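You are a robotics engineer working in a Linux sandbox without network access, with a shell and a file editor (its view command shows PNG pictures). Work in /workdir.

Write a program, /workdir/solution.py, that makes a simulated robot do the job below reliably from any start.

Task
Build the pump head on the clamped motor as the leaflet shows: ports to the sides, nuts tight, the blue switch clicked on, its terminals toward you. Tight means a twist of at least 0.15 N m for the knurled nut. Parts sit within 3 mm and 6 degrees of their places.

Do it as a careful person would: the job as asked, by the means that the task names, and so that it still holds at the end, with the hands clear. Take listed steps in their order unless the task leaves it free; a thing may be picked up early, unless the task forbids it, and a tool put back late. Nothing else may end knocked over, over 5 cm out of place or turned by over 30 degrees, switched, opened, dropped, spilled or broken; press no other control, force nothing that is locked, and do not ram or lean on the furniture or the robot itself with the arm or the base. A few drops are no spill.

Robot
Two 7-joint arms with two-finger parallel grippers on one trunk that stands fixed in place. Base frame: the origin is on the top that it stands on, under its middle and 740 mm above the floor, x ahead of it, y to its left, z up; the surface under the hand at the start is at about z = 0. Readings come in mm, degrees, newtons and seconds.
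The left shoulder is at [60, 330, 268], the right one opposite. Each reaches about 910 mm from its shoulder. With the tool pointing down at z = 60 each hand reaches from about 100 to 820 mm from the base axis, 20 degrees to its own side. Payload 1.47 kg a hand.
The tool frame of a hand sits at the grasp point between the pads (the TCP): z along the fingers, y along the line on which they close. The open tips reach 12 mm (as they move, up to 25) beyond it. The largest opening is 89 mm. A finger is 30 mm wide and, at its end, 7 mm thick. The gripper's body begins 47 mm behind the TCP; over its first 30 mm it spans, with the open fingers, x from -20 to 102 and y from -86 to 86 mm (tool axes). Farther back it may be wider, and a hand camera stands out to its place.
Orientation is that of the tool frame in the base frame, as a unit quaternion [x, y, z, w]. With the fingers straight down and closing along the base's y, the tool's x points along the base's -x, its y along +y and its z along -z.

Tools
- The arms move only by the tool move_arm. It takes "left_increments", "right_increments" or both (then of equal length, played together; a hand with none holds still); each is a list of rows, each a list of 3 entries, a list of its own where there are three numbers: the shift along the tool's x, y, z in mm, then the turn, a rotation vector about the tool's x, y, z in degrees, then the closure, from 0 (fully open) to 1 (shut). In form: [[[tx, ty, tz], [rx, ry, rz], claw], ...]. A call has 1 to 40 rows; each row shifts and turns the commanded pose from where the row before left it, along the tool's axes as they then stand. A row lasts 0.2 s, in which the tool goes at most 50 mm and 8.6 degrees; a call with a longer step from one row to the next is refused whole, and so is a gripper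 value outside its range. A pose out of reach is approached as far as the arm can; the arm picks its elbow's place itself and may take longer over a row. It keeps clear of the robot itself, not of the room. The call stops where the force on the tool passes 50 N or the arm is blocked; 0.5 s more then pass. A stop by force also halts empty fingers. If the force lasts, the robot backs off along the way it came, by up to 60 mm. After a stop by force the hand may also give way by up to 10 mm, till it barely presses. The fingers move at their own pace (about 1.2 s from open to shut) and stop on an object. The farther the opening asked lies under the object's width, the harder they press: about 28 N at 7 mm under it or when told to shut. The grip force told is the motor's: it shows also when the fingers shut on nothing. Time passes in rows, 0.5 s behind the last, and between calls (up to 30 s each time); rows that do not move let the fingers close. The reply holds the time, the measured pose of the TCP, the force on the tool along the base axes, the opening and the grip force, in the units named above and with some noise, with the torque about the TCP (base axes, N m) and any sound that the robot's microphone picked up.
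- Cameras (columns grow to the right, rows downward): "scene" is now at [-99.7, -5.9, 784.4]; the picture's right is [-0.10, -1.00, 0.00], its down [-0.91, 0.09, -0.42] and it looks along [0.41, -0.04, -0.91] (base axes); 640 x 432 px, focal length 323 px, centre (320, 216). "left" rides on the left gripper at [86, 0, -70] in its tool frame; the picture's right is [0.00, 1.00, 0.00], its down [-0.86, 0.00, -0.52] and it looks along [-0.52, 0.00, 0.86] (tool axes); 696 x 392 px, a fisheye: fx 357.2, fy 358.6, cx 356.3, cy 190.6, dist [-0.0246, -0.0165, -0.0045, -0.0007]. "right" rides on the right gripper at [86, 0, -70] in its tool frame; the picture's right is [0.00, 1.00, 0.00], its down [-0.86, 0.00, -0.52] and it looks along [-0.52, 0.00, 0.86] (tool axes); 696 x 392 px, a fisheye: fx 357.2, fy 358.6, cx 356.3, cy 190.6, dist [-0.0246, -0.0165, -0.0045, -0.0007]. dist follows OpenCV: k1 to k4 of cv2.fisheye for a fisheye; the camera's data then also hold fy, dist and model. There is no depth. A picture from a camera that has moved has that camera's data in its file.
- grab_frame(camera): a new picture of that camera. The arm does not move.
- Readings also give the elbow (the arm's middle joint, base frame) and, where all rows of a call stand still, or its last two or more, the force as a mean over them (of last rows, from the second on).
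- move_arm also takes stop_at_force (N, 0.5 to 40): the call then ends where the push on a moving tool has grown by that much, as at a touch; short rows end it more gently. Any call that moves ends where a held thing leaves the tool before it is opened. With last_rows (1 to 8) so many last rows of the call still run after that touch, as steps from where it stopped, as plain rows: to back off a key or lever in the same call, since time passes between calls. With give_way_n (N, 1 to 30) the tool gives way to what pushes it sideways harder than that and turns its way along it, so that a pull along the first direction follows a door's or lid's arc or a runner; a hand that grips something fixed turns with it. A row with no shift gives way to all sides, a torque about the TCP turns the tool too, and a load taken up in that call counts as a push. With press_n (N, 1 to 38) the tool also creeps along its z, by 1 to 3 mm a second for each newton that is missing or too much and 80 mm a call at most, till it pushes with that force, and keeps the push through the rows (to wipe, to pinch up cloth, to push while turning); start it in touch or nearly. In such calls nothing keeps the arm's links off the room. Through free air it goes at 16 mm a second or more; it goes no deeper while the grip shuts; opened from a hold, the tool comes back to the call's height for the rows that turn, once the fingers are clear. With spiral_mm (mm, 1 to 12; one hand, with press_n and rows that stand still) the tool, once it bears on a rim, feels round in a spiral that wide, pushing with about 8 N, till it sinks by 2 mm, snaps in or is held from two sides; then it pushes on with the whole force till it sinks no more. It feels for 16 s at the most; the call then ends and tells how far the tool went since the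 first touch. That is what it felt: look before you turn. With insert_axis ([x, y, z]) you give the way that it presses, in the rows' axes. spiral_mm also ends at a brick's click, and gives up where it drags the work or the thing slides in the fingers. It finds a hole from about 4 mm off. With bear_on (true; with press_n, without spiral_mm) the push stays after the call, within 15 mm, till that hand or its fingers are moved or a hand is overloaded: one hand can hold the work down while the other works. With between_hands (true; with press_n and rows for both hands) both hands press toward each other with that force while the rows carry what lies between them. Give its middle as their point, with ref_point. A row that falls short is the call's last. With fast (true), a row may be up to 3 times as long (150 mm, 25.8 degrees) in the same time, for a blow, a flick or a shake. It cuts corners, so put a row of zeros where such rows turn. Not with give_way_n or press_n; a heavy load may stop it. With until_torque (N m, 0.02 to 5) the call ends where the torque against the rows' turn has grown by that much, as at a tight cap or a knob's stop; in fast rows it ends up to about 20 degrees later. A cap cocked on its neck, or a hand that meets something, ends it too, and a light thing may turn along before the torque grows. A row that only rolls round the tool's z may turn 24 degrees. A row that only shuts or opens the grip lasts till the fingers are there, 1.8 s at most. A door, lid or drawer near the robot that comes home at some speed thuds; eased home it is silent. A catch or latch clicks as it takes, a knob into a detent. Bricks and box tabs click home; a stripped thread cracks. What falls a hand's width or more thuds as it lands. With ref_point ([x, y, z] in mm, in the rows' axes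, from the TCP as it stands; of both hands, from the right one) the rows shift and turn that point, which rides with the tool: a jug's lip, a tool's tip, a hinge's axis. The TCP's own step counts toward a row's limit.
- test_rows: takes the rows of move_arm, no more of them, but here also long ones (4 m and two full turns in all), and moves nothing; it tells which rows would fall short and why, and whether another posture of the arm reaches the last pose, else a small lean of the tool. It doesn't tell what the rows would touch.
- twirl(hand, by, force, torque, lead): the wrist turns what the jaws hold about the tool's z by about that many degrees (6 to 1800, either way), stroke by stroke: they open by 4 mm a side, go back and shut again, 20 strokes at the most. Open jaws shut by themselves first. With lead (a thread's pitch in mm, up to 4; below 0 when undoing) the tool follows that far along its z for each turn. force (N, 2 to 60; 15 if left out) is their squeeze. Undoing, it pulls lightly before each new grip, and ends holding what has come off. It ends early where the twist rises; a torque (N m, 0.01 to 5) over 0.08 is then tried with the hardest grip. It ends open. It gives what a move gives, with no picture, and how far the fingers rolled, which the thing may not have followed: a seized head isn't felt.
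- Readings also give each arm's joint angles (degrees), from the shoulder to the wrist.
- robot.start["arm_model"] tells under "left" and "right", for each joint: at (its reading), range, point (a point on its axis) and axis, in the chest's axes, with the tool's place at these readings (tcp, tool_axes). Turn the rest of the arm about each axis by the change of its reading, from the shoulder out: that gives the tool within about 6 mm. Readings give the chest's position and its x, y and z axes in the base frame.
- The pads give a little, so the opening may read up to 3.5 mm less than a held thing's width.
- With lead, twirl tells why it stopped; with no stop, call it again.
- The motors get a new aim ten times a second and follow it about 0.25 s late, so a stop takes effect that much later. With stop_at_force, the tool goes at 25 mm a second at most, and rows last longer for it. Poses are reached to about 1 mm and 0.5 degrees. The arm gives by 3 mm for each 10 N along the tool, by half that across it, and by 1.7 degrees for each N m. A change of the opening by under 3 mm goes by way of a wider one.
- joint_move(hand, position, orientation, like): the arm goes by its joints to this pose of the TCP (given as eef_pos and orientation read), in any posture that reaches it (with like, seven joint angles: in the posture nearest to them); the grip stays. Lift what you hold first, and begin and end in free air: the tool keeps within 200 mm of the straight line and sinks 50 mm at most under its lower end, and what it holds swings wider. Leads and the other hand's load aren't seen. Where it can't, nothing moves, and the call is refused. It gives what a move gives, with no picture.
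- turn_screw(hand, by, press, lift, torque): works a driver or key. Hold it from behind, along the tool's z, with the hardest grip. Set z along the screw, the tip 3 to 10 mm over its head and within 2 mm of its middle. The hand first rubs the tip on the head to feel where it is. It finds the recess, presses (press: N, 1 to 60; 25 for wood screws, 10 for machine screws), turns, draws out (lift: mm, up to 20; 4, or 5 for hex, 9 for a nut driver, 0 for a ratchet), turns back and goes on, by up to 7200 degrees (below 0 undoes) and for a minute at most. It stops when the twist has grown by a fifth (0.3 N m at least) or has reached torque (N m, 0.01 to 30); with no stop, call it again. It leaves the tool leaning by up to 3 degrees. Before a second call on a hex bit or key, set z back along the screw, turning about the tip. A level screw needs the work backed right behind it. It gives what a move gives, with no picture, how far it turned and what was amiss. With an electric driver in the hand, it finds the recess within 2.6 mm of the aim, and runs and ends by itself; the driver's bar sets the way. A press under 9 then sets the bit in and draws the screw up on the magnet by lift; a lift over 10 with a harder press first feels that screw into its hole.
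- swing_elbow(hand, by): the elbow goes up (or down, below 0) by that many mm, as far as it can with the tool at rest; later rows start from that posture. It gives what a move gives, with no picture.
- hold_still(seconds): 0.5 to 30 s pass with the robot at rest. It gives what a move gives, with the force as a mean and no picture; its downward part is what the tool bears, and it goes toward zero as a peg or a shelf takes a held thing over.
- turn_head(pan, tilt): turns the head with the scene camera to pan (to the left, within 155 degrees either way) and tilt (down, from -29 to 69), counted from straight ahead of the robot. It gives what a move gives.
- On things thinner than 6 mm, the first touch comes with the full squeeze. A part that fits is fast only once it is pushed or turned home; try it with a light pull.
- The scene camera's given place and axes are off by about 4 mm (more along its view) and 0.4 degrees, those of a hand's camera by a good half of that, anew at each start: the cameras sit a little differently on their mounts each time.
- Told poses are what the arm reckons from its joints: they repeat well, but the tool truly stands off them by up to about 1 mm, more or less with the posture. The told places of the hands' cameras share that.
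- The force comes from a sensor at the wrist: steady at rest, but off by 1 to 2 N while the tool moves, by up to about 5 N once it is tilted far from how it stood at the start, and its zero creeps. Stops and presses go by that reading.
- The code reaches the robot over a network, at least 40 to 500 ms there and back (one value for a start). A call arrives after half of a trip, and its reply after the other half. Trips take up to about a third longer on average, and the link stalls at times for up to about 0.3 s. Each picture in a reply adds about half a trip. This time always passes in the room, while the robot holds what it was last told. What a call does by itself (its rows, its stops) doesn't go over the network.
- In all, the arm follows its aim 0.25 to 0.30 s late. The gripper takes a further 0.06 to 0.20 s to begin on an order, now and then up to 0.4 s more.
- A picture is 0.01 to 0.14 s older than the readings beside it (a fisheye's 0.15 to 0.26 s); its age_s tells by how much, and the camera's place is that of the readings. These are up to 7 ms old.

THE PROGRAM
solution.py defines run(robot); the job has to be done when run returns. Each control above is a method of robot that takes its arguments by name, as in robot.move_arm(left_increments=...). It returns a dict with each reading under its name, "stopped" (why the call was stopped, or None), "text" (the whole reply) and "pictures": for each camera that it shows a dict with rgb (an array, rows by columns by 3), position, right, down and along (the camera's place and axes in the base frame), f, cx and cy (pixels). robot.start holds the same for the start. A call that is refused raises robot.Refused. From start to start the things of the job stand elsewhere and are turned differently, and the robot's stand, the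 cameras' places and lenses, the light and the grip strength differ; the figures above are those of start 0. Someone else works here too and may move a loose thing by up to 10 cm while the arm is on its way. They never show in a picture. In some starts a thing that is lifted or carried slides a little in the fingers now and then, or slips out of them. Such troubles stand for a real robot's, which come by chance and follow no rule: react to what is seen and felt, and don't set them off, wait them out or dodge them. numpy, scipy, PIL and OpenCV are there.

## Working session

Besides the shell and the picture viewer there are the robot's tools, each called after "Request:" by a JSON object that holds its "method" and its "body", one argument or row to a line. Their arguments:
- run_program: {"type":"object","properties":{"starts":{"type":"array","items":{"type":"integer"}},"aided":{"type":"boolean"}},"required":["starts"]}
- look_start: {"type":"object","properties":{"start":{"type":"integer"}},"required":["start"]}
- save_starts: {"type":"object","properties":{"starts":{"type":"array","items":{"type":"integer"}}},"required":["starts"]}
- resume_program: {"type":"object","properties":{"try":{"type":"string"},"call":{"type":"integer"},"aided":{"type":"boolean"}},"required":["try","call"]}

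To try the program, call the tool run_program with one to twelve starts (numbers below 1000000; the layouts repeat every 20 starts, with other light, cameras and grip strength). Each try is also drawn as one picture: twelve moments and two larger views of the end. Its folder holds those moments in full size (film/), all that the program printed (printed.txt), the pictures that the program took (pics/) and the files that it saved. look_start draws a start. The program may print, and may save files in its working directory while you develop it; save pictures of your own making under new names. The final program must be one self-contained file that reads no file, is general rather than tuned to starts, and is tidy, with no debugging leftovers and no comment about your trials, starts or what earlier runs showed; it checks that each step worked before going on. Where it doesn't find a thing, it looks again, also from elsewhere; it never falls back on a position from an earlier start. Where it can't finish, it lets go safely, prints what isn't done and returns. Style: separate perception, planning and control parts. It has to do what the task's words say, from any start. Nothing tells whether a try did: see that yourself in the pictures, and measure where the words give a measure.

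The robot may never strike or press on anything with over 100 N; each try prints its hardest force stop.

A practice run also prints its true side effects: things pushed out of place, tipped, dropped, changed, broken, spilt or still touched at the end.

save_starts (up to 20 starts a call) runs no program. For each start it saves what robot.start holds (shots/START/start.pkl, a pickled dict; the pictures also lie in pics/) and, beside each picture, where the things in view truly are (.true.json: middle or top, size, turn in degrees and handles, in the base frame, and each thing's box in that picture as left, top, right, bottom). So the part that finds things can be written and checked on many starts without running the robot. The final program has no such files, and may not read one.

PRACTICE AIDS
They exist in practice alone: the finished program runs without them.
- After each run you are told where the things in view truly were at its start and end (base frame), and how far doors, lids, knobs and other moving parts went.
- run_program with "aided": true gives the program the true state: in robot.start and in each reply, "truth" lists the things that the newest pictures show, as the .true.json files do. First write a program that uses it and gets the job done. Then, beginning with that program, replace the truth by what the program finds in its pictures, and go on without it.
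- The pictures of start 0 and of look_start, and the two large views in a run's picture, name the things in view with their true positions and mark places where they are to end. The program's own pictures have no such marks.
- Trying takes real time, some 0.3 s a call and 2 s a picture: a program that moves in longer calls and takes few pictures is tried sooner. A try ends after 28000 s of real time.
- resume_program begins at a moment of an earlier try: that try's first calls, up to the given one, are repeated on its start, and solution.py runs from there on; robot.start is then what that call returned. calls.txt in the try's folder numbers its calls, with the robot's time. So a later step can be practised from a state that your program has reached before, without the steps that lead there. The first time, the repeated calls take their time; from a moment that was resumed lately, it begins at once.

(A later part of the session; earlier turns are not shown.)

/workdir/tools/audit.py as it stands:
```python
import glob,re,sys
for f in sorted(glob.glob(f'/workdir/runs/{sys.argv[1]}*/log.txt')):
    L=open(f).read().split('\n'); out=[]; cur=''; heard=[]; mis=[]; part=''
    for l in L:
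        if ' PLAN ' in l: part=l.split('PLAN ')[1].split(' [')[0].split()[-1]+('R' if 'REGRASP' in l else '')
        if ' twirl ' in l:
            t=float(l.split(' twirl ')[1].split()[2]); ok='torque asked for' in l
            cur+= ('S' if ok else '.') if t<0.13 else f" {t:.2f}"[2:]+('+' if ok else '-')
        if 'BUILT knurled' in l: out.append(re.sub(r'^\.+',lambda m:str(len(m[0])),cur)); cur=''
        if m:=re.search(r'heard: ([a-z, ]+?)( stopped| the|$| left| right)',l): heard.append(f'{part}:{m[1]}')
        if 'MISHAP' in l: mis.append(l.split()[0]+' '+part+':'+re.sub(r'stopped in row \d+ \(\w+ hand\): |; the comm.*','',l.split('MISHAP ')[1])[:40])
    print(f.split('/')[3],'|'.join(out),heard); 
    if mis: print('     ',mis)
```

```bash
cd /workdir; python3 tools/audit.py 028 2>&1 | head -150; cat tools/build.sh; ls; diff -r src tmp/src_028 && echo same
```

```text
028_start200 9S.20+.22+|9S.20+.22+|9S.20+.22+ ['switch:snap']
      ['132 bearingR:the fingers missed it']
028_start201 9S.20+.22-|9S.20-.22-.19-.18+|9S.20+.22- ['switch:snap']
      ['172 housing:the held thing left the tool', '382 nut:the held thing left the tool', '568 nutR:the held thing left the tool']
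028_start204 9S.20-.22-.19+|9S.20-.22-.19-.18+|9S.20+.22- ['switch:snap']
      ['291 valve:the fingers missed it']
028_start205 9S.20+.22+|9S.20+.22+|9S.20+.22+ ['switch:snap']
028_start206 9S.20+.22+|9S.20+.22+|9S.20+.22+ ['switch:snap']
      ['235 plate:the held thing left the tool', '380 cover:the fingers missed it', '525 nut:the held thing left the tool']
028_start208 9S.20+.22-|9S.20-.22-.19+|9S.20-.22-.19+ ['switch:snap']
028_start209 9S.20+.22+|9S.20+.22-|9S.20+.22+ ['switch:snap']
028_start213 9S.20+.22+|9S.20+.22+|9S.20+.22+ ['switch:snap']
028_start214 9S.20+.22+|9S.20+.22-|9S.20+.22- ['switch:snap']
      ['475 nutR:the held thing left the tool', '505 nutR:the held thing left the tool', '550 nut:the held thing left the tool']
028_start215 9S.20+.22+|9S.20+.22+|9S.20+.22- ['switch:snap']
      ['130 bearingR:the fingers missed it', '370 cover:the held thing left the tool']
028_start217 9S.20+.22+|9S.20+.22+|9S.20+.22+ ['valve:thud', 'switch:snap']
      ['188 diaphragm:the fingers missed it', '313 valve:the held thing left the tool']
028_start219 9S.20+.22+|9S.20+.22-|9S.20+.22- ['switch:snap']
      ['162 housing:the fingers missed it']
#!/bin/sh
cd /workdir
cat src/[a-z]_*.py > solution.py
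if [ "$1" = dev ]; then shift; cat "$@" tools/z_dev.py >> solution.py; fi
python3 -c "import solution" && rm -rf __pycache__ && wc -l solution.py
exp
pics
runs
shots
solution.py
src
start0
tmp
tools
same
```

```bash
cd /workdir; tools/build.sh; sed -n 1,480p solution.py
```

```text
1791 solution.py
"""Builds the pump head on the clamped motor, in the order of the leaflet.

Sections: geometry, shapes, perception, planning, control, the job.
Lengths are in mm and angles in degrees. A pose is a 4 x 4 matrix, in the base frame unless said otherwise.
"""
from contextlib import contextmanager
from dataclasses import dataclass, replace
from functools import cache, cached_property
from itertools import chain, islice, product, takewhile

import cv2
import numpy as np
from numpy.linalg import inv, norm
from scipy.spatial.transform import Rotation


# ======================================================================================================
# Geometry
# ======================================================================================================

def shift(x=0.0, y=0.0, z=0.0):
    pose = np.eye(4)
    pose[:3, 3] = x, y, z
    return pose


def turn(x=0.0, y=0.0, z=0.0):
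    """The pose turned by this rotation vector."""
    pose = np.eye(4)
    pose[:3, :3] = cv2.Rodrigues(np.radians([x, y, z]))[0]
    return pose


def rotation_vector(pose):
    return Rotation.from_matrix(pose[:3, :3]).as_rotvec(degrees=True)


def origin(pose):
    return pose[:3, 3]


def about(point, motion):
    """The motion with its turn taken about this point."""
    return shift(*point) @ motion @ shift(*-point)


def angle_between(pose, other):
    return np.degrees(np.arccos(np.clip(((pose[:3, :3] * other[:3, :3]).sum() - 1) / 2, -1, 1)))


def alike(pose, other, distance, angle):
    return norm(origin(pose) - origin(other)) < distance and angle_between(pose, other) < angle


def transform(pose, points):
    return np.asarray(points, float) @ pose[:3, :3].T + origin(pose)


def normalised(vectors):
    return vectors / (norm(vectors, axis=-1, keepdims=True) + 1e-12)


def bearing(vector):
    return np.degrees(np.arctan2(vector[1], vector[0]))


def tilt(pose):
    return np.degrees(np.arccos(np.clip(pose[2, 2], -1, 1)))


def ramp(values, none, full):
    return np.clip((values - none) / (full - none), 0, 1)


def wrap(angle, period=360):
    return (angle + period / 2) % period - period / 2


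def span(reach, step):
    """Evenly spaced values from -reach to reach, with zero among them."""
    count = int(np.ceil(reach / step))
    return np.linspace(-reach, reach, 2 * count + 1)


def grid(*axes):
    return np.stack(np.meshgrid(*axes, indexing="ij"), -1).reshape(-1, len(axes)).astype(float)


# ======================================================================================================
# Shapes
# ======================================================================================================

AIR, STEEL, BLACK, PALE, BRASS, RED, MAROON, GREEN, BLUE, CARD = range(10)
THIRDS = (0, 120, 240)
STUD_CIRCLE = 35.0
STUD_TOP = 169.5


@dataclass
class Block:
    """A box, or a cylinder about its z, with its middle at the pose."""
    pose: np.ndarray
    half: tuple
    round: bool
    colour: int

    def placed(self, pose):
        return Block(pose @ self.pose, self.half, self.round, self.colour)

    def edges(self, step):
        """Rows of (point, tangent, normal of one face, normal of the other face).

        On a cylinder's side, which has an edge only where the sight grazes it, the second normal is zero.
        """
        axes, rows = np.eye(3), []

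        def along(half):
            count = int(np.ceil(2 * half / step))
            return half * ((2 * np.arange(count) + 1) / count - 1)

        if self.round:
            radius, _, height = self.half
            for angle in np.linspace(0, 360, max(12, int(2 * np.pi * radius / step)), endpoint=False):
                out, tangent, up = turn(z=angle)[:3, :3].T
                rows += [(radius * out + end * height * up, tangent, out, end * up) for end in (1, -1)]
            for angle in range(0, 360, 8):
                out, _, up = turn(z=angle)[:3, :3].T
                rows += [(radius * out + z * up, up, out, 0 * up) for z in along(height)]
        else:
            for i, s, t in product(range(3), (1, -1), (1, -1)):
                one, other = s * axes[i - 1], t * axes[i - 2]
                rows += [((one + other) * self.half + d * axes[i], axes[i], one, other) for d in along(self.half[i])]
        rows = np.array(rows) @ self.pose[:3, :3].T
        rows[:, 0] += origin(self.pose)
        return rows


def disc(colour, radius, low, high, x=0.0, y=0.0):
    return Block(shift(x, y, (low + high) / 2), (radius, radius, (high - low) / 2), True, colour)


def box(colour, length, width, low, high, x=0.0, y=0.0):
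    return Block(shift(x, y, (low + high) / 2), (length / 2, width / 2, (high - low) / 2), False, colour)


def thrice(*blocks):
    return [block.placed(turn(z=angle)) for block in blocks for angle in THIRDS]


def trefoil(colour, low, high, pierced=True):
    """The outline that all layers of the head share: a disc with three ears."""
    return [disc(colour, 27, low, high)] + thrice(
        box(colour, 11, 15, low, high, STUD_CIRCLE - 5.5), disc(colour, 7.5, low, high, STUD_CIRCLE),
        disc(AIR if pierced else colour, 3.05, low, high, STUD_CIRCLE))


class Shape:
    """Blocks laid over each other; where they overlap the later one counts, so a block of AIR is a hole."""

    def __init__(self, blocks, step):
        self.blocks, self.step = blocks, step
        self.to_block = inv(np.array([block.pose for block in blocks]))
        self.half = np.array([block.half for block in blocks])
        self.round = np.array([block.round for block in blocks])
        self.colours = np.array([block.colour for block in blocks])

    def _in_blocks(self, points):
        flat = np.asarray(points) @ self.to_block[:, :3, :3].reshape(-1, 3).T
        return flat.reshape(*flat.shape[:-1], len(self.blocks), 3) + self.to_block[:, :3, 3]

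    def _distances(self, points):
        local = self._in_blocks(points)
        beyond = abs(local) - self.half
        radial = np.hypot(local[..., 0], local[..., 1]) - self.half[:, 0]
        beyond[..., 0] = np.where(self.round, radial, beyond[..., 0])
        beyond[..., self.round, 1] = -1e6
        return norm(np.maximum(beyond, 0), axis=-1) + np.minimum(beyond.max(-1), 0)

    def _topmost(self, inside):
        return np.where(inside.any(-1), self.colours[::-1][inside[..., ::-1].argmax(-1)], AIR)

    def distance(self, points):
        """How far the points are from the shape, with its holes taken as filled."""
        return self._distances(points)[..., self.colours != AIR].min(-1)

    def colour_at(self, points):
        batches = np.array_split(points, len(points) // 1000 + 1)
        return np.concatenate([self._topmost(self._distances(batch) < 0) for batch in batches])

    def first_hit(self, eye, points):
        """The colour that each sight line from the eye meets first on its way to a point, or AIR."""
        start = self._in_blocks(eye)
        way = self._in_blocks(points) - start + 1e-9
        one, other = (-self.half - start) / way, (self.half - start) / way
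        enter, leave = np.minimum(one, other).max(-1), np.maximum(one, other).min(-1)
        square = (way[..., :2] ** 2).sum(-1)
        nearest = -(way[..., :2] * start[:, :2]).sum(-1) / square
        chord = np.sqrt(np.maximum(nearest ** 2 - ((start[:, :2] ** 2).sum(-1) - self.half[:, 0] ** 2) / square, 0))
        enter = np.where(self.round, np.maximum(enter, nearest - chord), enter).clip(0, None)
        leave = np.where(self.round, np.minimum(leave, nearest + chord), leave).clip(None, 1)
        met = enter < leave
        stops = np.sort(np.where(np.hstack([met, met]), np.hstack([enter, leave]), 2), axis=1)
        stops = stops[:, :2 * met.sum(1).max(initial=1), None] + 1e-7
        colours = self._topmost((enter[:, None] < stops) & (stops < leave[:, None]))
        return colours[np.arange(len(colours)), (colours != AIR).argmax(1)]

    @cached_property
    def edges(self):
        """The blocks' edges that lie on the surface and part two faces or two colours."""
        rows = np.vstack([block.edges(self.step) for block in self.blocks])
        point, _, one, other = rows.transpose(1, 0, 2)
        corners = np.array([one + other, one - other, -one - other, other - one])
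        a, b, c, d = around = np.array([self.colour_at(point + 0.2 * corner) for corner in corners])
        smooth = ((a == b) & (c == d)) | ((a == d) & (b == c))
        side = ~other.any(axis=1)
        keep = np.where(side, (a == AIR) & (c != AIR), (around == AIR).any(0) & ~smooth)
        outward = normalised((corners * (around == AIR)[..., None]).sum(0))
        return point[keep], rows[keep, 1], outward[keep], side[keep]

    @cached_property
    def hull(self):
        """Some points of the surface that reach farthest out, all round."""
        points = self.edges[0]
        return points[np.unique((points @ grid(*[span(3, 1)] * 3).T).argmax(0))]

    @cached_property
    def middle(self):
        return np.array([0, 0, (self.hull[:, 2].min() + self.hull[:, 2].max()) / 2])

    @cached_property
    def radius(self):
        return norm(self.hull - self.middle, axis=1).max()

    def core(self, radius):
        """The same shape, known only by its edges within this radius of its axis."""
        core = Shape(self.blocks, self.step / 2)
        inside = norm(core.edges[0][:, :2], axis=1) < radius
        core.edges = tuple(values[inside] for values in core.edges)
        return core

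    def cover(self, radii):
        """How much of each circle round its axis the shape covers, seen from above."""
        points = np.array([transform(turn(z=angle), np.outer(radii, [1, 0, 0])) for angle in range(0, 360, 11)])
        return (self.first_hit(np.array([0, 0, 1e4]), points.reshape(-1, 3)) != AIR).reshape(-1, len(radii)).mean(0)


@dataclass(eq=False)
class Thing:
    shape: Shape
    pose: np.ndarray

    @cached_property
    def middle(self):
        return transform(self.pose, self.shape.middle)

    @cached_property
    def hull(self):
        return transform(self.pose, self.shape.hull)

    @property
    def foot(self):
        """The point under the middle, on the level on which it lies."""
        return np.array([*self.middle[:2], self.hull[:, 2].min()])

    @property
    def upright(self):
        return tilt(self.pose) < 10

    def moved(self, motion):
        return Thing(self.shape, motion @ self.pose)

    def distance(self, points):
        return self.shape.distance(transform(inv(self.pose), points))

    def first_hit(self, eye, points):
        local = inv(self.pose)
        return self.shape.first_hit(transform(local, eye), transform(local, points))

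    def turned_like(self, other):
        """The same part, its frame turned as near to the other's as its symmetry allows."""
        relative = inv(self.pose) @ other.pose
        angle = bearing([relative[0, 0] + relative[1, 1], relative[1, 0] - relative[0, 1]])
        left_over = wrap(angle, self.shape.period) if self.shape.period else 0
        return Thing(self.shape, self.pose @ turn(z=angle - left_over))

    def matches(self, other, distance, angle):
        return (norm(self.middle - other.middle) < distance
                and angle_between(self.turned_like(other).pose, other.pose) < angle)


@dataclass
class Pinch:
    """Two opposite flanks of a part. The pose lies between them, its y across.

    patch: how far the flanks reach along the pose's x and z.
    """
    pose: np.ndarray
    width: float
    patch: tuple


def across(width, low, high, angle=90, off_axis=0.0, length=0.0):
    pose = turn(z=angle) @ shift(off_axis, 0, (low + high) / 2) @ turn(z=-90)
    return Pinch(pose, width, (length / 2, (high - low) / 2))


def end_to_end(height, radius):
    return Pinch(shift(z=height / 2) @ turn(x=90), height, (radius, radius))


class Part(Shape):
    """A part of the pump. Its frame is under its middle, and is turned like the motor's once it is in place.

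    tints: the colours to look for; seats: where it belongs, in the motor's frame;
    period: the turn after which it looks the same (0: round); rests: rotation vectors of the other ways it may lie;
    pinches: how it is held to be built in; handles: further pinches, to move it on the table;
    tip: the fingertips' height on it; asides: how far the fingers' middle may stand beside the pinch;
    entry: the height over the seat at which it begins to be guided;
    loose_at: the height over the seat at which the fingers meet the part below, so that it is let go there.
    """

    def __init__(self, name, tints, blocks, *, step, seats, period, rests, pinches, handles, tip, asides, entry,
                 loose_at=0):
        super().__init__(blocks, step)
        self.name, self.tints, self.seats, self.period = name, tints, seats, period
        self.rests = [turn(*vector) for vector in [(0, 0, 0), *rests]]
        self.symmetries = [turn(z=angle) for angle in range(0, 360, period or 15)]
        self.pinches, self.handles, self.tip, self.asides, self.entry = pinches, handles, tip, asides, entry
        self.loose_at = loose_at


OVER, SIDE, ON_RIM = (180, 0, 0), (0, 90, 0), (0, -90, 0)


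def layer(name, colour, blocks, seat, *, rim, tip, rests, period=120):
    ears = range(0, period, 120)
    return Part(name, [colour], blocks, step=2.5, seats=[shift(z=seat)], period=period, rests=rests,
                pinches=[across(69.5, *rim, angle, 7.75) for angle in ears],
                handles=[across(54, *rim, angle + 90) for angle in ears],
                tip=tip, asides=(0, 7, -7), entry=STUD_TOP - seat - rim[0], loose_at=max(0, rim[0] - tip + 2))


CAM = Part(
    "cam bearing", [STEEL, BRASS],
    [disc(STEEL, 14.9, 0, 12), disc(BLACK, 13.25, 11.5, 12), disc(STEEL, 11.3, 11.5, 12), disc(BRASS, 9.8, 0, 12),
     disc(AIR, 4.3, 0, 12, 0, 2), box(BRASS, 2, 7, 0, 12, -4.1, 2)],
    step=1, seats=[shift(0, -2, 106)], period=360, rests=[OVER, SIDE],
    pinches=[across(30, 0, 12, angle) for angle in (30, 90, 150)],
    handles=[end_to_end(12, 9), *(across(30, 0, 12, angle) for angle in range(0, 180, 15) if angle % 60 != 30)],
    tip=3, asides=(8, -8), entry=11.5)
CAM_BORE = CAM.core(8)
HOUSING = layer(
    "drive housing", STEEL, trefoil(STEEL, 0, 24) + [disc(AIR, 23.3, 0, 24)],
    104, rim=(0, 24), tip=8, rests=[ON_RIM])
DIAPHRAGM = layer(
    "diaphragm", RED, trefoil(RED, 9, 12) + thrice(disc(PALE, 7.5, 0, 9, -13), disc(MAROON, 9.5, 11, 12, -13)),
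    119, rim=(9, 12), tip=5, rests=[OVER])
PLATE = layer(
    "valve plate", PALE, trefoil(PALE, 0, 12) + thrice(disc(AIR, 7.45, 4, 12, -15), disc(AIR, 3.4, 0, 4, -15)),
    131, rim=(0, 12), tip=3, rests=[OVER, ON_RIM])
VALVE = Part(
    "check valve", [GREEN],
    [disc(GREEN, 5.8, 0, 1.8), disc(BLACK, 4, 0, 1), disc(GREEN, 7, 1.8, 18), disc(BLACK, 7, 4.6, 6.3),
     disc(PALE, 4.9, 16, 17.2), disc(AIR, 4.9, 17.2, 18)],
    step=1.5, seats=[turn(z=angle) @ shift(-15, 0, 135) for angle in THIRDS], period=0, rests=[OVER, SIDE],
    pinches=[across(14, 1.8, 18)], handles=[end_to_end(18, 4)], tip=10.5, asides=(4, -4), entry=8)
COVER = layer(
    "head cover", BLACK,
    [block.placed(shift(z=10) @ turn(x=90)) for block in (disc(BRASS, 3.8, -48, 48), disc(BLACK, 6, -33, 33))]
    + trefoil(BLACK, 0, 18) + [disc(AIR, 23.3, 0, 12), box(BLACK, 24, 30, 18, 24), box(AIR, 14.8, 21, 18, 24)],
    143, rim=(0, 18), tip=4, period=360,
    rests=[OVER] + [rotation_vector(turn(*ON_RIM) @ turn(z=angle)) for angle in THIRDS])
NUT = Part(
    "knurled nut", [BRASS],
    [disc(BRASS, 6, 0, 1.5), disc(BRASS, 5, 1.5, 9), disc(BRASS, 9.5, 9, 21), disc(AIR, 2.7, 0, 21)],
    step=1.5, seats=[turn(z=angle) @ shift(STUD_CIRCLE, 0, 161) for angle in THIRDS], period=0,
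    rests=[OVER, SIDE, (0, 67, 0)], pinches=[across(19.5, 9, 21)], handles=[end_to_end(21, 5)],
    tip=11, asides=(0,), entry=8.5)
SWITCH = Part(
    "pressure switch", [BLUE],
    [box(PALE, 14, 20, 0, 6.5), box(BLUE, 25, 33.3, 6.5, 25.5), disc(STEEL, 3.7, 25.5, 27.9),
     box(BRASS, 9.2, 6.3, 14.7, 15.5, -17.4, 8), box(BRASS, 9.2, 6.3, 14.7, 15.5, -17.4, -8)],
    step=2, seats=[shift(z=161)], period=360, rests=[OVER, SIDE, (90, 0, 0), (-90, 0, 0), (0, -130, 0), (0, -45, 0)],
    pinches=[across(34, 7, 25, length=22)], handles=[end_to_end(28, 3)], tip=10, asides=(10, -10), entry=6)
LEAFLET_ORDER = (CAM, HOUSING, DIAPHRAGM, PLATE, VALVE, COVER, NUT, SWITCH)
STEPS = [(part, seat) for part in LEAFLET_ORDER for seat in part.seats]

MOTOR = Shape(
    [box(STEEL, 99.6, 129.6, 0, 8), disc(STEEL, 37, 8, 28), box(STEEL, 22, 18, 8, 28, 0, -43), disc(STEEL, 27, 28, 96)]
    + trefoil(BLACK, 96, 104, pierced=False) + thrice(disc(STEEL, 2.5, 104, STUD_TOP, STUD_CIRCLE))
    + [disc(STEEL, 8, 104, 106), disc(STEEL, 4, 106, 117.5), box(AIR, 2, 8, 106, 117.5, -3.6)], step=3)
LEAFLET = Shape([box(PALE, 1, 420, 0, 304).placed(turn(y=30))], step=12)
CARTONS = (Shape([box(CARD, 110, 160, 0, 80)], step=8), Shape([box(CARD, 90, 130, 0, 60)], step=8))
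BACK_WALL = Shape([box(PALE, 100, 2000, -100, 1200, 530)], step=500)

ARM_BASES = {"left": np.array([60.0, 330, 0]), "right": np.array([60.0, -330, 0])}
ARM_FOOT = Shape([disc(PALE, 65, 0, 10), disc(PALE, 48, 10, 300), box(PALE, 60, 40, 0, 50, -70)], step=20)
PARKED_ARM = Shape([disc(PALE, 105, 190, 700), box(PALE, 400, 140, 290, 700, 200)], step=50)
MAST = Shape([disc(STEEL, 46, 0, 50), disc(BLACK, 32, 50, 90), box(BLACK, 184, 60, 86, 111, -19),
              disc(BLACK, 17, 0, 650).placed(shift(z=100) @ turn(y=-12))], step=20)
ARM_FEET = {side: Thing(ARM_FOOT, shift(*base)) for side, base in ARM_BASES.items()}
ROBOT_STAND = [Thing(MAST, shift()), *ARM_FEET.values()]
SHOULDER_HEIGHT, UPPER_ARM, FOREARM, WRIST_OFFSET, HAND_LENGTH = 268, 298, 351, 76, 247
WIDEST = 88.7
CAMERA_IN_TOOL = shift(85.7, 0, -70.1) @ turn(y=-31.17) @ turn(z=90)


def tip_reach(gap):
    """How far the fingertips stand beyond the TCP at this opening."""
    return np.sqrt(55 ** 2 - ((gap - 18) / 2) ** 2) - 29.8


def finger_shape(gap):
    """The fingers as far as the hand's own camera sees them."""
    tip = tip_reach(gap)
    finger = box(BLACK, 32, 11, tip - 50, tip + 1, 0, gap / 2 + 5), box(BLACK, 36, 40, -75, tip - 37, 0, gap / 2 + 20)
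    return Shape([block.placed(turn(z=angle)) for block in finger for angle in (0, 180)], step=20)


@cache
def hand_spheres(gap):
    """The hand as rows of (x, y, z, radius) in the tool's frame."""
    tip, pad, splay = tip_reach(gap), gap / 2, np.arcsin((gap - 18) / 110)
    one_side = np.vstack([
        grid(span(11.5, 4.6), [pad + 3.5], tip - np.arange(3.5, 45, 6), [3.5]),
        grid([-14, 14], [pad + 1, pad + 6], [tip - 1], [1]),
        grid([-5, 5], [pad + 8], tip - np.array([17, 25, 33]), [4]),
        *(grid([-9, 9], [pad + out], [tip - back], [8.5]) for out, back in ((11, 46), (19, 54), (27, 62))),
        [(0, 35 + length * np.sin(splay + bend), length * np.cos(splay + bend) - 93, 10)
         for length, bend in ((49, 0.33), (35, 0.45))],
        grid([-10, 10], [8, 25, 41], [-63], [13]),
        grid([-49, -37], [8], [-92, -112], [13]),
        [(0, 28, -80, 26), (0, 25, -102, 30), (0, 15, -130, 38), (0, 44, -167, 13)]])
    camera = [(92, 0, -84, 24), (68, 0, -102, 10), (52, 0, -113, 10)]
    return np.vstack([one_side, one_side * [1, -1, 1, 1], camera, [(0, 0, -170, 46), (0, 0, -215, 48)]])


def placed(spheres, pose):
    return np.column_stack([transform(pose, spheres[:, :3]), spheres[:, 3]])


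def arm_spheres(side, tool, gap, held=None):
    """The hand, what it holds (in the tool's frame) and the forearm as rows of (x, y, z, radius)."""
    hand = hand_spheres(gap)
    if held:
        hand = np.vstack([hand, np.pad(held.hull, ((0, 0), (0, 1)))])
    base, axis, flange = ARM_BASES[side], tool[:3, 2], transform(tool, [0, 0, -HAND_LENGTH])
    wrist = flange + WRIST_OFFSET * normalised(np.cross(axis, np.cross(base - flange, axis)))
    to_shoulder = base + [0, 0, SHOULDER_HEIGHT] - wrist
    cosine = min(1, (FOREARM ** 2 + to_shoulder @ to_shoulder - UPPER_ARM ** 2) / (2 * FOREARM * norm(to_shoulder)))
    upward = np.cross(to_shoulder, np.cross([0, 0, 1], to_shoulder))
    to_elbow = cosine * normalised(to_shoulder) + np.sqrt(1 - cosine ** 2) * normalised(upward)
    forearm = [(*(wrist + length * to_elbow), 50) for length in (0, 60, 120, 180)]
    return np.vstack([placed(hand, tool), forearm])


# ======================================================================================================
# Perception
# ======================================================================================================

WOOD_HUE = np.array([0.23, -0.39])
PLAINEST_FIRST = (DIAPHRAGM, SWITCH, VALVE, PLATE, COVER, HOUSING, CAM, NUT)
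FARTHEST_SIGHT = 800
FLAT = np.array([5, 5, 0, 0, 0, 10])
HELD_PLAY = np.array([5, 5, 1, 2, 2])
BORE_PLAY = np.array([1, 1, 0, 0, 0, 20])
SEAT_PLAY = np.array([0.7, 0.7, 3, 2, 2, 1])
STACK_PLAY = np.array([2, 2, 1, 0, 0, 1])
MOUNT_PLAY = np.array([2.5, 2.5, 4, 0.3, 0.3, 0.3])


def sample(image, pixels):
    """The image's values at an array of (column, row); zero outside."""
    where = pixels.reshape(-1, pixels.shape[-2], 2).astype(np.float32)
    return cv2.remap(image, where, None, cv2.INTER_LINEAR).reshape(*pixels.shape[:-1], *image.shape[2:])


class Mount:
    """How a camera truly sits, as against its told pose."""
```

```bash
cd /workdir; sed -n 481,930p solution.py
```

```text
    def __init__(self):
        self.error = np.eye(4)


class View:
    """One picture with its camera. blinds: things that ride along and hide some of it."""

    def __init__(self, picture, mount, blinds=()):
        self.rgb, self.mount, self.blinds = picture["rgb"], mount, list(blinds)
        self.told = shift(*picture["position"])
        axes = np.column_stack([picture["right"], picture["down"], picture["along"]])
        self.told[:3, :3] = Rotation.from_matrix(axes).as_matrix()
        self.focal = np.array([picture["f"], picture.get("fy", picture["f"])])
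        self.centre = np.array([picture["cx"], picture["cy"]])
        self.fisheye = picture.get("dist")

    @property
    def pose(self):
        return self.told @ self.mount.error

    @property
    def tool(self):
        """The pose of the hand that bears the camera."""
        return self.told @ inv(CAMERA_IN_TOOL)

    @property
    def eye(self):
        return origin(self.pose)

    def project(self, points):
        local = (points - self.eye) @ self.pose[:3, :3]
        if self.fisheye is None:
            return local[..., :2] / np.maximum(local[..., 2:], 1) * self.focal + self.centre
        aside = norm(local[..., :2], axis=-1) + 1e-9
        angle = np.minimum(np.arctan2(aside, local[..., 2]), 1.3)
        bent = angle * np.polyval([*self.fisheye[::-1], 1], angle ** 2)
        return local[..., :2] * (bent / aside)[..., None] * self.focal + self.centre

    def gains(self, points):
        """For each of the base's axes, how far the points' pixels move for a millimetre along it."""
        return self.project(points + 0.5 * np.eye(3)[:, None]) - self.project(points - 0.5 * np.eye(3)[:, None])

    def frames(self, points):
        pixels = self.project(points)
        inside = ((pixels > 3) & (pixels < np.array(self.rgb.shape[1::-1]) - 4)).all(-1)
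        return inside & (norm(pixels - self.centre, axis=-1) < 345)

    def shows(self, points, things):
        """Which of the points are in the picture and not hidden by the things."""
        seen, eye = self.frames(points), self.eye
        ways = normalised(points - eye)
        for thing in [*things, *self.blinds]:
            offset = thing.middle - eye
            near = np.flatnonzero(seen & (offset @ offset - (ways @ offset) ** 2 < thing.shape.radius ** 2))
            for batch in (near[first:first + 1000] for first in range(0, len(near), 1000)):
                seen[batch] = thing.first_hit(eye, points[batch]) == AIR
        return seen

    def smoothed(self):
        return cv2.GaussianBlur(self.rgb.astype(np.float32), (0, 0), 0.7)

    @cached_property
    def slopes(self):
        return [cv2.Scharr(self.smoothed(), cv2.CV_32F, *order, scale=1 / 32) for order in ((1, 0), (0, 1))]

    @cached_property
    def grain(self):
        """The slope that noise and the wood's figure make."""
        return float(np.median(np.sqrt(sum((slope ** 2).sum(-1) for slope in self.slopes)))) + 0.2

    @cached_property
    def edge_field(self):
        """Per pixel the doubled direction of the slope, of length 1 on a clear edge and 0 on plain ground."""
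        x, y = self.slopes
        xx, yy, xy = (x * x).sum(-1), (y * y).sum(-1), (x * y).sum(-1)
        return np.dstack([xx - yy, 2 * xy]) / (xx + yy + (3.5 * self.grain) ** 2)[..., None]

    @cached_property
    def tones(self):
        """Per pixel the logarithms of red over green, blue over green and brightness, with the table as the gauge."""
        red, green, blue = channels = np.log(self.smoothed() + 6).transpose(2, 0, 1)
        tones = np.dstack([red - green, blue - green, channels.max(0)])
        warmth = red - blue
        low, high = np.percentile(warmth, [65, 92])
        wood = np.median(tones[(warmth >= low) & (warmth <= high)], axis=0)
        return (tones - wood + [*WOOD_HUE, 0]).astype(np.float32)


def outline(view, thing, others=()):
    """The thing's edge points that the view shows, with the edges' normals in the picture."""
    points, tangents, outward, side = thing.shape.edges
    sight = normalised(transform(inv(thing.pose), view.eye) - points)
    facing = (sight * outward).sum(1)
    keep = np.where(side, abs(facing) < 0.07 * norm(np.cross(sight, tangents), axis=1), facing > -0.7)
    keep[keep] = view.shows(transform(thing.pose, points[keep] + 0.3 * outward[keep]), [thing, *others])
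    points, ahead = (transform(thing.pose, points[keep] + d * tangents[keep]) for d in (0, 0.1))
    along = normalised(view.project(ahead) - view.project(points))
    return points, along[:, ::-1] * [1, -1]


def nearest_edges(view, pixels, normals, reach):
    """For each pixel the offset along its normal to the nearest clear edge, and how clear that is (0 to 1)."""
    steps = span(reach + 0.5, 0.5)
    lines = pixels[:, None] + steps[:, None] * normals[:, None]
    x, y = (sample(slope, lines) for slope in view.slopes)
    nx, ny = normals.T[..., None, None]
    athwart, along = norm(x * nx + y * ny, axis=-1), norm(x * ny - y * nx, axis=-1)
    before, here, after = athwart[:, :-2], athwart[:, 1:-1], athwart[:, 2:]
    clear = here ** 2 / (here ** 2 + (2.5 * view.grain) ** 2)
    clear *= (here > before) & (here >= after) & (here > 1.5 * along[:, 1:-1])
    best = np.arange(len(pixels)), (clear * np.exp(-(steps[1:-1] / reach) ** 2)).argmax(1)
    offsets = steps[1:-1][best[1]]
    for _ in range(2):
        beside = pixels[:, None] + (offsets[:, None] + [-1, 0, 1])[..., None] * normals[:, None]
        x, y = (sample(slope, beside) for slope in view.slopes)
        a, b, c = norm(x * nx + y * ny, axis=-1).T
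        offsets = offsets + np.clip((c - a) / np.maximum(2 * (2 * b - a - c), 1e-6), -0.4, 0.4)
    return offsets, clear[best]


def edge_equations(view, thing, others, reach):
    """Weighted linear equations in a small move of the thing and in one of the camera on its mount."""
    points, normals = outline(view, thing, others)
    if not len(points):
        return np.zeros((0, 12)), np.zeros(0)
    pixels = view.project(points)
    offsets, clear = nearest_edges(view, pixels, normals, reach)
    gain = (view.gains(points) * normals).sum(-1).T
    axes = view.pose[:3, :3]
    rows = np.hstack([gain, np.radians(np.cross(points - thing.middle, gain)),
                      -gain @ axes, -np.radians(np.cross(points - view.eye, gain)) @ axes])
    weights = clear / np.sqrt(1 + (3 * offsets / reach) ** 2)
    return rows * weights[:, None], offsets * weights


def refine(views, thing, others=(), play=FLAT, reaches=(3, 2, 2, 1.5), calibrate=False):
    """The thing moved onto the edges in the views. play: how far it may be off along and about each axis.

    With calibrate, the mount that the views share is corrected as well.
    """
    play = np.r_[play, MOUNT_PLAY * calibrate]
    total = np.zeros(12)
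    for reach in reaches:
        rows, offsets = map(np.concatenate, zip(*(edge_equations(view, thing, others, reach) for view in views)))
        rows = rows * play
        step = np.linalg.solve(rows.T @ rows + np.eye(12), rows.T @ offsets - total)
        total += step
        step = step * play
        thing = thing.moved(about(thing.middle, shift(*step[:3]) @ turn(*step[3:6])))
        views[0].mount.error = views[0].mount.error @ shift(*step[6:9]) @ turn(*step[9:])
    return thing


def edge_support(views, thing, others=()):
    """The share of the thing's edge points in sight that the pictures bear out, and their number."""
    found, count = 0.0, 6
    for view in views:
        points, normals = outline(view, thing, others)
        if len(points):
            offsets, clear = nearest_edges(view, view.project(points), normals, 2)
            found += (clear * np.exp(-(offsets / 1.3) ** 2)).sum()
            count += len(points)
    return found / count, count


def calibrate_by(views, thing):
    """Corrects the mount that the views share by a thing of known shape; gives that thing as they then show it."""
    mount, trials = views[0].mount, []
    for offset in (np.zeros(3), *4 * np.eye(3)[::-1], *-4 * np.eye(3)[::-1]):
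        mount.error = shift(*offset)
        fit = refine(views, thing, reaches=(*np.arange(14, 2, -1), 2, 2, 1.5), calibrate=True)
        trials.append((edge_support(views, fit)[0], fit, mount.error))
        if trials[-1][0] > 0.48:
            break
    _, fit, mount.error = max(trials, key=lambda trial: trial[0])
    return fit


def sweep(views, thing, others, reach, step, turns):
    """Slides and turns the thing about on its level; gives it where most of its edges meet edges in the views."""
    slides = grid(span(reach, step), span(reach, step), [0])
    best = -np.inf, thing
    for angle in turns:
        turned = thing.moved(about(thing.middle, turn(z=angle)))
        score, count = np.zeros(len(slides)), 6
        for view in views:
            points, normals = outline(view, turned, others)
            if len(points):
                x, y = normals.T
                field = sample(view.edge_field, view.project(points) + np.tensordot(slides, view.gains(points), 1))
                score += field[..., 0] @ (x * x - y * y) + field[..., 1] @ (2 * x * y)
                count += len(points)
        if score.max() / count > best[0]:
            best = score.max() / count, turned.moved(shift(*slides[score.argmax()]))
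    return best[1]


def likeness(tones, colour):
    """How well the tones agree with the colour, from 0 to 1."""
    red, blue, light = np.moveaxis(tones, -1, 0)
    if colour in (RED, MAROON):
        return ramp(red, 0.42, 0.6)
    if colour == GREEN:
        return ramp(red, 0.1, -0.1) * ramp(red + blue, -0.22, -0.4)
    if colour == BLUE:
        return ramp(blue - red, 0.15, 0.35) * ramp(blue, 0, 0.15)
    if colour == BRASS:
        return np.maximum(ramp(blue, -0.42, -0.52), ramp(light, 0.15, 0.35) * ramp(blue, -0.25, -0.35)) * ramp(
            abs(red - 0.28), 0.25, 0.15)
    grey = ramp(blue, -0.34, -0.24) * ramp(blue, 0.2, 0.1) * ramp(red, 0.24, 0.16)
    if colour == PALE:
        return ramp(blue, -0.5, -0.35) * ramp(blue, 0.1, 0) * ramp(red, 0.19, 0.13) * ramp(light, -0.5, -0.1)
    if colour == BLACK:
        return np.maximum(grey * ramp(light, 0, -0.5), ramp(light, -0.7, -1.1))
    return grey


def colour_support(views, thing, others):
    """How well the thing's colours are borne out, and by how much one of them stands out from its surroundings."""
    radius, expected, tones = thing.shape.radius, [], []
    for view in views:
        ahead = normalised(thing.middle - view.eye)
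        sideways = normalised(np.cross(ahead, view.pose[:3, 1]))
        offsets = grid(*[span(1.4 * radius, radius / 11)] * 2)
        points = thing.middle + offsets[norm(offsets, axis=1) < 1.45 * radius] @ [sideways, np.cross(ahead, sideways)]
        points = points[view.shows(points - radius * normalised(points - view.eye), others)]
        if len(points):
            expected.append(thing.first_hit(view.eye, points + radius * normalised(points - view.eye)))
            tones.append(sample(view.tones, view.project(points)))
    if not expected or not np.concatenate(expected).any():
        return 0.0, 0.0
    expected, tones = np.concatenate(expected), np.concatenate(tones)
    colours, counts = np.unique(expected[expected != AIR], return_counts=True)
    inside = np.array([likeness(tones[expected == colour], colour).mean() for colour in colours])
    outside = np.array([likeness(tones[expected == AIR], colour).sum() for colour in colours])
    contrast = inside - outside / max(1, (expected == AIR).sum())
    return np.average(inside, weights=counts ** 0.5), contrast[counts > 0.15 * counts.sum()].max()


@dataclass(eq=False)
class Sighting:
    thing: Thing
    edges: float
    edge_count: int
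    colours: float
    contrast: float

    @property
    def score(self):
        return self.edges + 0.2 * (self.colours + self.contrast)

    @property
    def borne_out(self):
        """Good enough for a part that is expected in just this place."""
        return self.edges > 0.3 and self.edges + self.colours > 0.78

    @property
    def likely(self):
        """Good enough for a part that is searched for. One on its side is easily feigned by any straight edge."""
        flat = abs(self.thing.pose[2, 2]) > 0.95
        return self.edges > 0.3 and self.colours > 0.2 and self.contrast > (0.22 if flat else 0.6) and self.score > 0.56

    @property
    def sure(self):
        return self.likely and self.score > 0.77


def judge(views, thing, others):
    return Sighting(thing, *edge_support(views, thing, others), *colour_support(views, thing, others))


def best_views(views, point, radius, others, count):
    """The views that show the most of the surroundings of a point, and from nearest."""
    points = point + grid(*[span(0.7 * radius, radius)] * 2, [0])
    worth = [view.shows(points, others).mean() ** 2 / norm(view.eye - point) * (norm(view.eye - point) < FARTHEST_SIGHT)
             for view in views]
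    return [views[i] for i in np.argsort(worth)[::-1][:count] if worth[i] > 0.4 * max(worth)]


def resting(shape, rest, place):
    """The shape with its middle over the place and its lowest point at the place's height."""
    thing = Thing(shape, rest)
    return thing.moved(shift(*(place - [*thing.middle[:2], thing.hull[:, 2].min()])))


def likeliest(sightings):
    """Of rival sightings of one part the one that explains the most. Being upright, as is usual, counts a little."""
    most = max((sighting.edge_count for sighting in sightings), default=1)
    return max(sightings, default=None,
               key=lambda s: (s.edges - 0.25) * s.edge_count / most + s.score - s.edges + 0.03 * s.thing.upright)


def turned_by_bore(view, cam, expected, others):
    """The cam turned halfway between what is expected and what the flat in its bore shows, where those two agree."""
    def turn_of(thing):
        return bearing((inv(cam.pose) @ thing.pose)[:, 0])

    angle = turn_of(expected)
    if cam.upright and view.shows(transform(cam.pose, grid(span(6, 3), 2 + span(6, 3), [12])), others).all():
        shown = turn_of(refine([view], Thing(CAM_BORE, cam.pose), others, BORE_PLAY, reaches=(2, 2, 1.5, 1.5)))
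        angle = (angle + shown) / 2 if abs(shown - angle) < 10 else shown
    return Thing(CAM, cam.pose @ turn(z=angle))


def facing_as_shown(view, switch, others):
    """The switch, or the same turned about: whichever has its terminals where the view has no blue before its body."""
    def evidence(thing, twin):
        points = transform(thing.pose, grid(np.arange(-21, -13), [-10, -9, -8, -7, -6, 6, 7, 8, 9, 10], [15.1]))
        points = points[view.shows(points, [twin, *others])]
        if not len(points):
            return 0
        before_blue = twin.first_hit(view.eye, points + 50 * normalised(points - view.eye)) == BLUE
        red, blue, _ = sample(view.tones, view.project(points)).T
        return before_blue @ (2 * ramp(red - blue, -0.05, 0.4) - 1)

    turned = Thing(SWITCH, switch.pose @ turn(z=180))
    return turned if evidence(turned, switch) > evidence(switch, turned) + 4 else switch


def identify(views, part, place, others, thorough):
    """The likeliest way in which the part lies at about this place, or None. Not thorough, a good one will do."""
    views = best_views(views, place + part.middle, part.radius, others, 2)
    sightings = []
    for rest in part.rests if views else []:
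        pixel = norm(views[0].eye - place) / views[0].focal[0]
        period = part.period if abs(rest[2, 2]) > 0.99 else 360
        turns = np.arange(0, period, np.clip(250 / part.radius, 6, 15)) if period else [0]
        thing = sweep(views, resting(part, rest, place), others, 5 + part.radius / 3, max(1, 1.5 * pixel), turns)
        thing = refine(views, thing, others)
        if part is CAM and thorough:
            thing = turned_by_bore(views[0], thing, thing, others)
        if part is SWITCH and abs(rest[2, 0]) < 0.1:
            thing = refine(views, facing_as_shown(views[0], thing, others), others)
        sighting = judge(views, thing, others)
        if (sighting.likely and views[0].shows(thing.hull, others).mean() > 0.5
                and all(other.distance(thing.hull).min() > -4 for other in others)):
            sightings.append(sighting)
            if sighting.sure and not thorough:
                break
    return likeliest(sightings)


def follow(view, thing, others):
    """A sighting of a part that is between the fingers, within some millimetres of where it is thought.

    The pads set the switch square, so that its turn is known.
    """
    may_turn = bool(thing.shape.period) and thing.shape is not SWITCH
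    starts = thing, sweep([view], thing, others, 8, 0.7, span(12 * may_turn, 100 / thing.shape.radius))
    play = np.r_[HELD_PLAY, 10 * may_turn]
    fits = [refine([view], start, others, play, reaches=(4, 3, 2, 2, 1.5)) for start in starts]
    if thing.shape is CAM:
        fits = [turned_by_bore(view, fit, thing, others) for fit in fits]
    if thing.shape is SWITCH:
        fits = [facing_as_shown(view, fit, others) for fit in fits]
    return max((judge([view], fit, others) for fit in fits), key=lambda sighting: sighting.score)


class ColourMap:
    """What the views show on a level patch of the room, to suggest where a part may lie."""
    CELL = 3.0

    def __init__(self, views, centre, reach, others):
        xs, ys = (np.arange(-half, half, self.CELL) for half in reach)
        self.size, self.places = (len(xs), len(ys)), centre + grid(xs, ys, [0])
        points = self.places + [0, 0, 12]
        self.layers = []
        for view in views:
            sight = points - view.eye
            shown = view.shows(points - 11 * sight / sight[:, 2:], others)
            cells = np.flatnonzero(cv2.erode(shown.reshape(self.size).astype(np.uint8), np.ones((3, 3))))
            tones = sample(view.tones, view.project(points).reshape(*self.size, 2)).reshape(-1, 3)
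            self.layers.append((cells, tones[cells], (view.focal[0] / norm(sight[cells], axis=1)) ** 4))

    def suggest(self, shape, colours, count):
        """The places where these colours are most like the shape from above, however it is turned."""
        found, weight = np.zeros(len(self.places)), np.full(len(self.places), 1e-3)
        for cells, tones, sharpness in self.layers:
            found[cells] += sharpness * np.max([likeness(tones, colour) for colour in colours], axis=0)
            weight[cells] += sharpness
        found = (found / weight).reshape(self.size).astype(np.float32)
        radii = np.arange(0, norm(shape.hull[:, :2], axis=1).max() + 12, 1.0)
        steps = self.CELL * span(radii[-1] // self.CELL, 1)
        distances = np.hypot(steps, steps[:, None])
        inner = cv2.GaussianBlur(np.interp(distances, radii, shape.cover(radii)), (0, 0), 0.8)
        outer = (distances < radii[-1]) * (1 - inner / inner.max()) ** 4
        match = cv2.filter2D(found, -1, inner / inner.sum() - outer / outer.sum())
        peaks = np.flatnonzero((match == cv2.dilate(match, np.ones((len(steps) // 2,) * 2))) & (match > 0.1))
        return self.places[peaks[np.argsort(-match.flat[peaks])[:count]]]


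def spot(views, wanted, centre, reach, others):
    """Sightings of the wanted parts (part: number) that lie on the level of the centre, within reach of it."""
    colour_map = ColourMap(views, centre, reach, others)
    sightings = []
    for part in filter(wanted.get, PLAINEST_FIRST):
        for place in colour_map.suggest(part, part.tints, sum(wanted.values()) + 5):
            known = [sighting.thing for sighting in sightings if sighting.sure]
            if sum(thing.shape is part for thing in known) == wanted[part]:
                break
            if all(thing.distance(place + [0, 0, 10]) > 4 for thing in known):
                sightings += filter(None, [identify(views, part, place, others, thorough=False)])
    return sightings


def sort_out(sightings, wanted):
    """The things of the best sightings: none in another's place, and no more of a part than wanted."""
    kept = []
    for sighting in sorted(sightings, key=lambda s: -s.score - s.thing.shape.radius / 200):
        thing = sighting.thing
        apart = all(min(thing.distance(other.middle), other.distance(thing.middle)) > 4 for other in kept)
        if apart and sum(other.shape is thing.shape for other in kept) < wanted[thing.shape]:
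            kept.append(thing)
    return kept


def find_fixture(views, shape, places, reach, others):
    """A large thing that stands on the table near one of the places, about square to the robot; or None."""
    best, least = None, 0.25
    for place in places:
        near = best_views(views, place + shape.middle / 2, shape.radius, others, 4)
        if near:
            thing = sweep(near, Thing(shape, shift(*place)), others, reach, 4, span(18, 500 / shape.radius))
            thing = refine(near, thing, others, reaches=(6, 4, 3, 2))
            support, _ = edge_support(near, thing, others)
            if support > least:
                best, least = thing, support
    return best


def find_motor(views):
    places = ColourMap(views, np.array([330.0, 0, 0]), (330, 480), ROBOT_STAND).suggest(MOTOR, [STEEL], 4)
    return find_fixture(views, MOTOR, places, 56, ROBOT_STAND)


def find_furnishings(views, motor):
    """The leaflet, the cartons and the wall, which are not to be touched. They stand somewhere beyond the motor."""
    others = [motor, *ROBOT_STAND]
    found = [find_fixture(views, LEAFLET, [transform(motor.pose, [210, 0, 0])], 160, others)]
    for shape, side in zip(CARTONS, (1, -1)):
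        found.append(find_fixture(views, shape, [transform(motor.pose, [390, 480 * side, 0])], 80, others))
    return [*filter(None, found), Thing(BACK_WALL, motor.pose)]


class Bench:
    """What is known of the table: the motor with what is built on it, the furnishings and the loose parts."""
    TABLE_MIDDLE, TABLE_REACH = np.array([70.0, 0, 0]), (405, 640)

    def __init__(self, motor, furnishings):
        self.stack, self.furnishings = motor, [*furnishings, *ROBOT_STAND]
```

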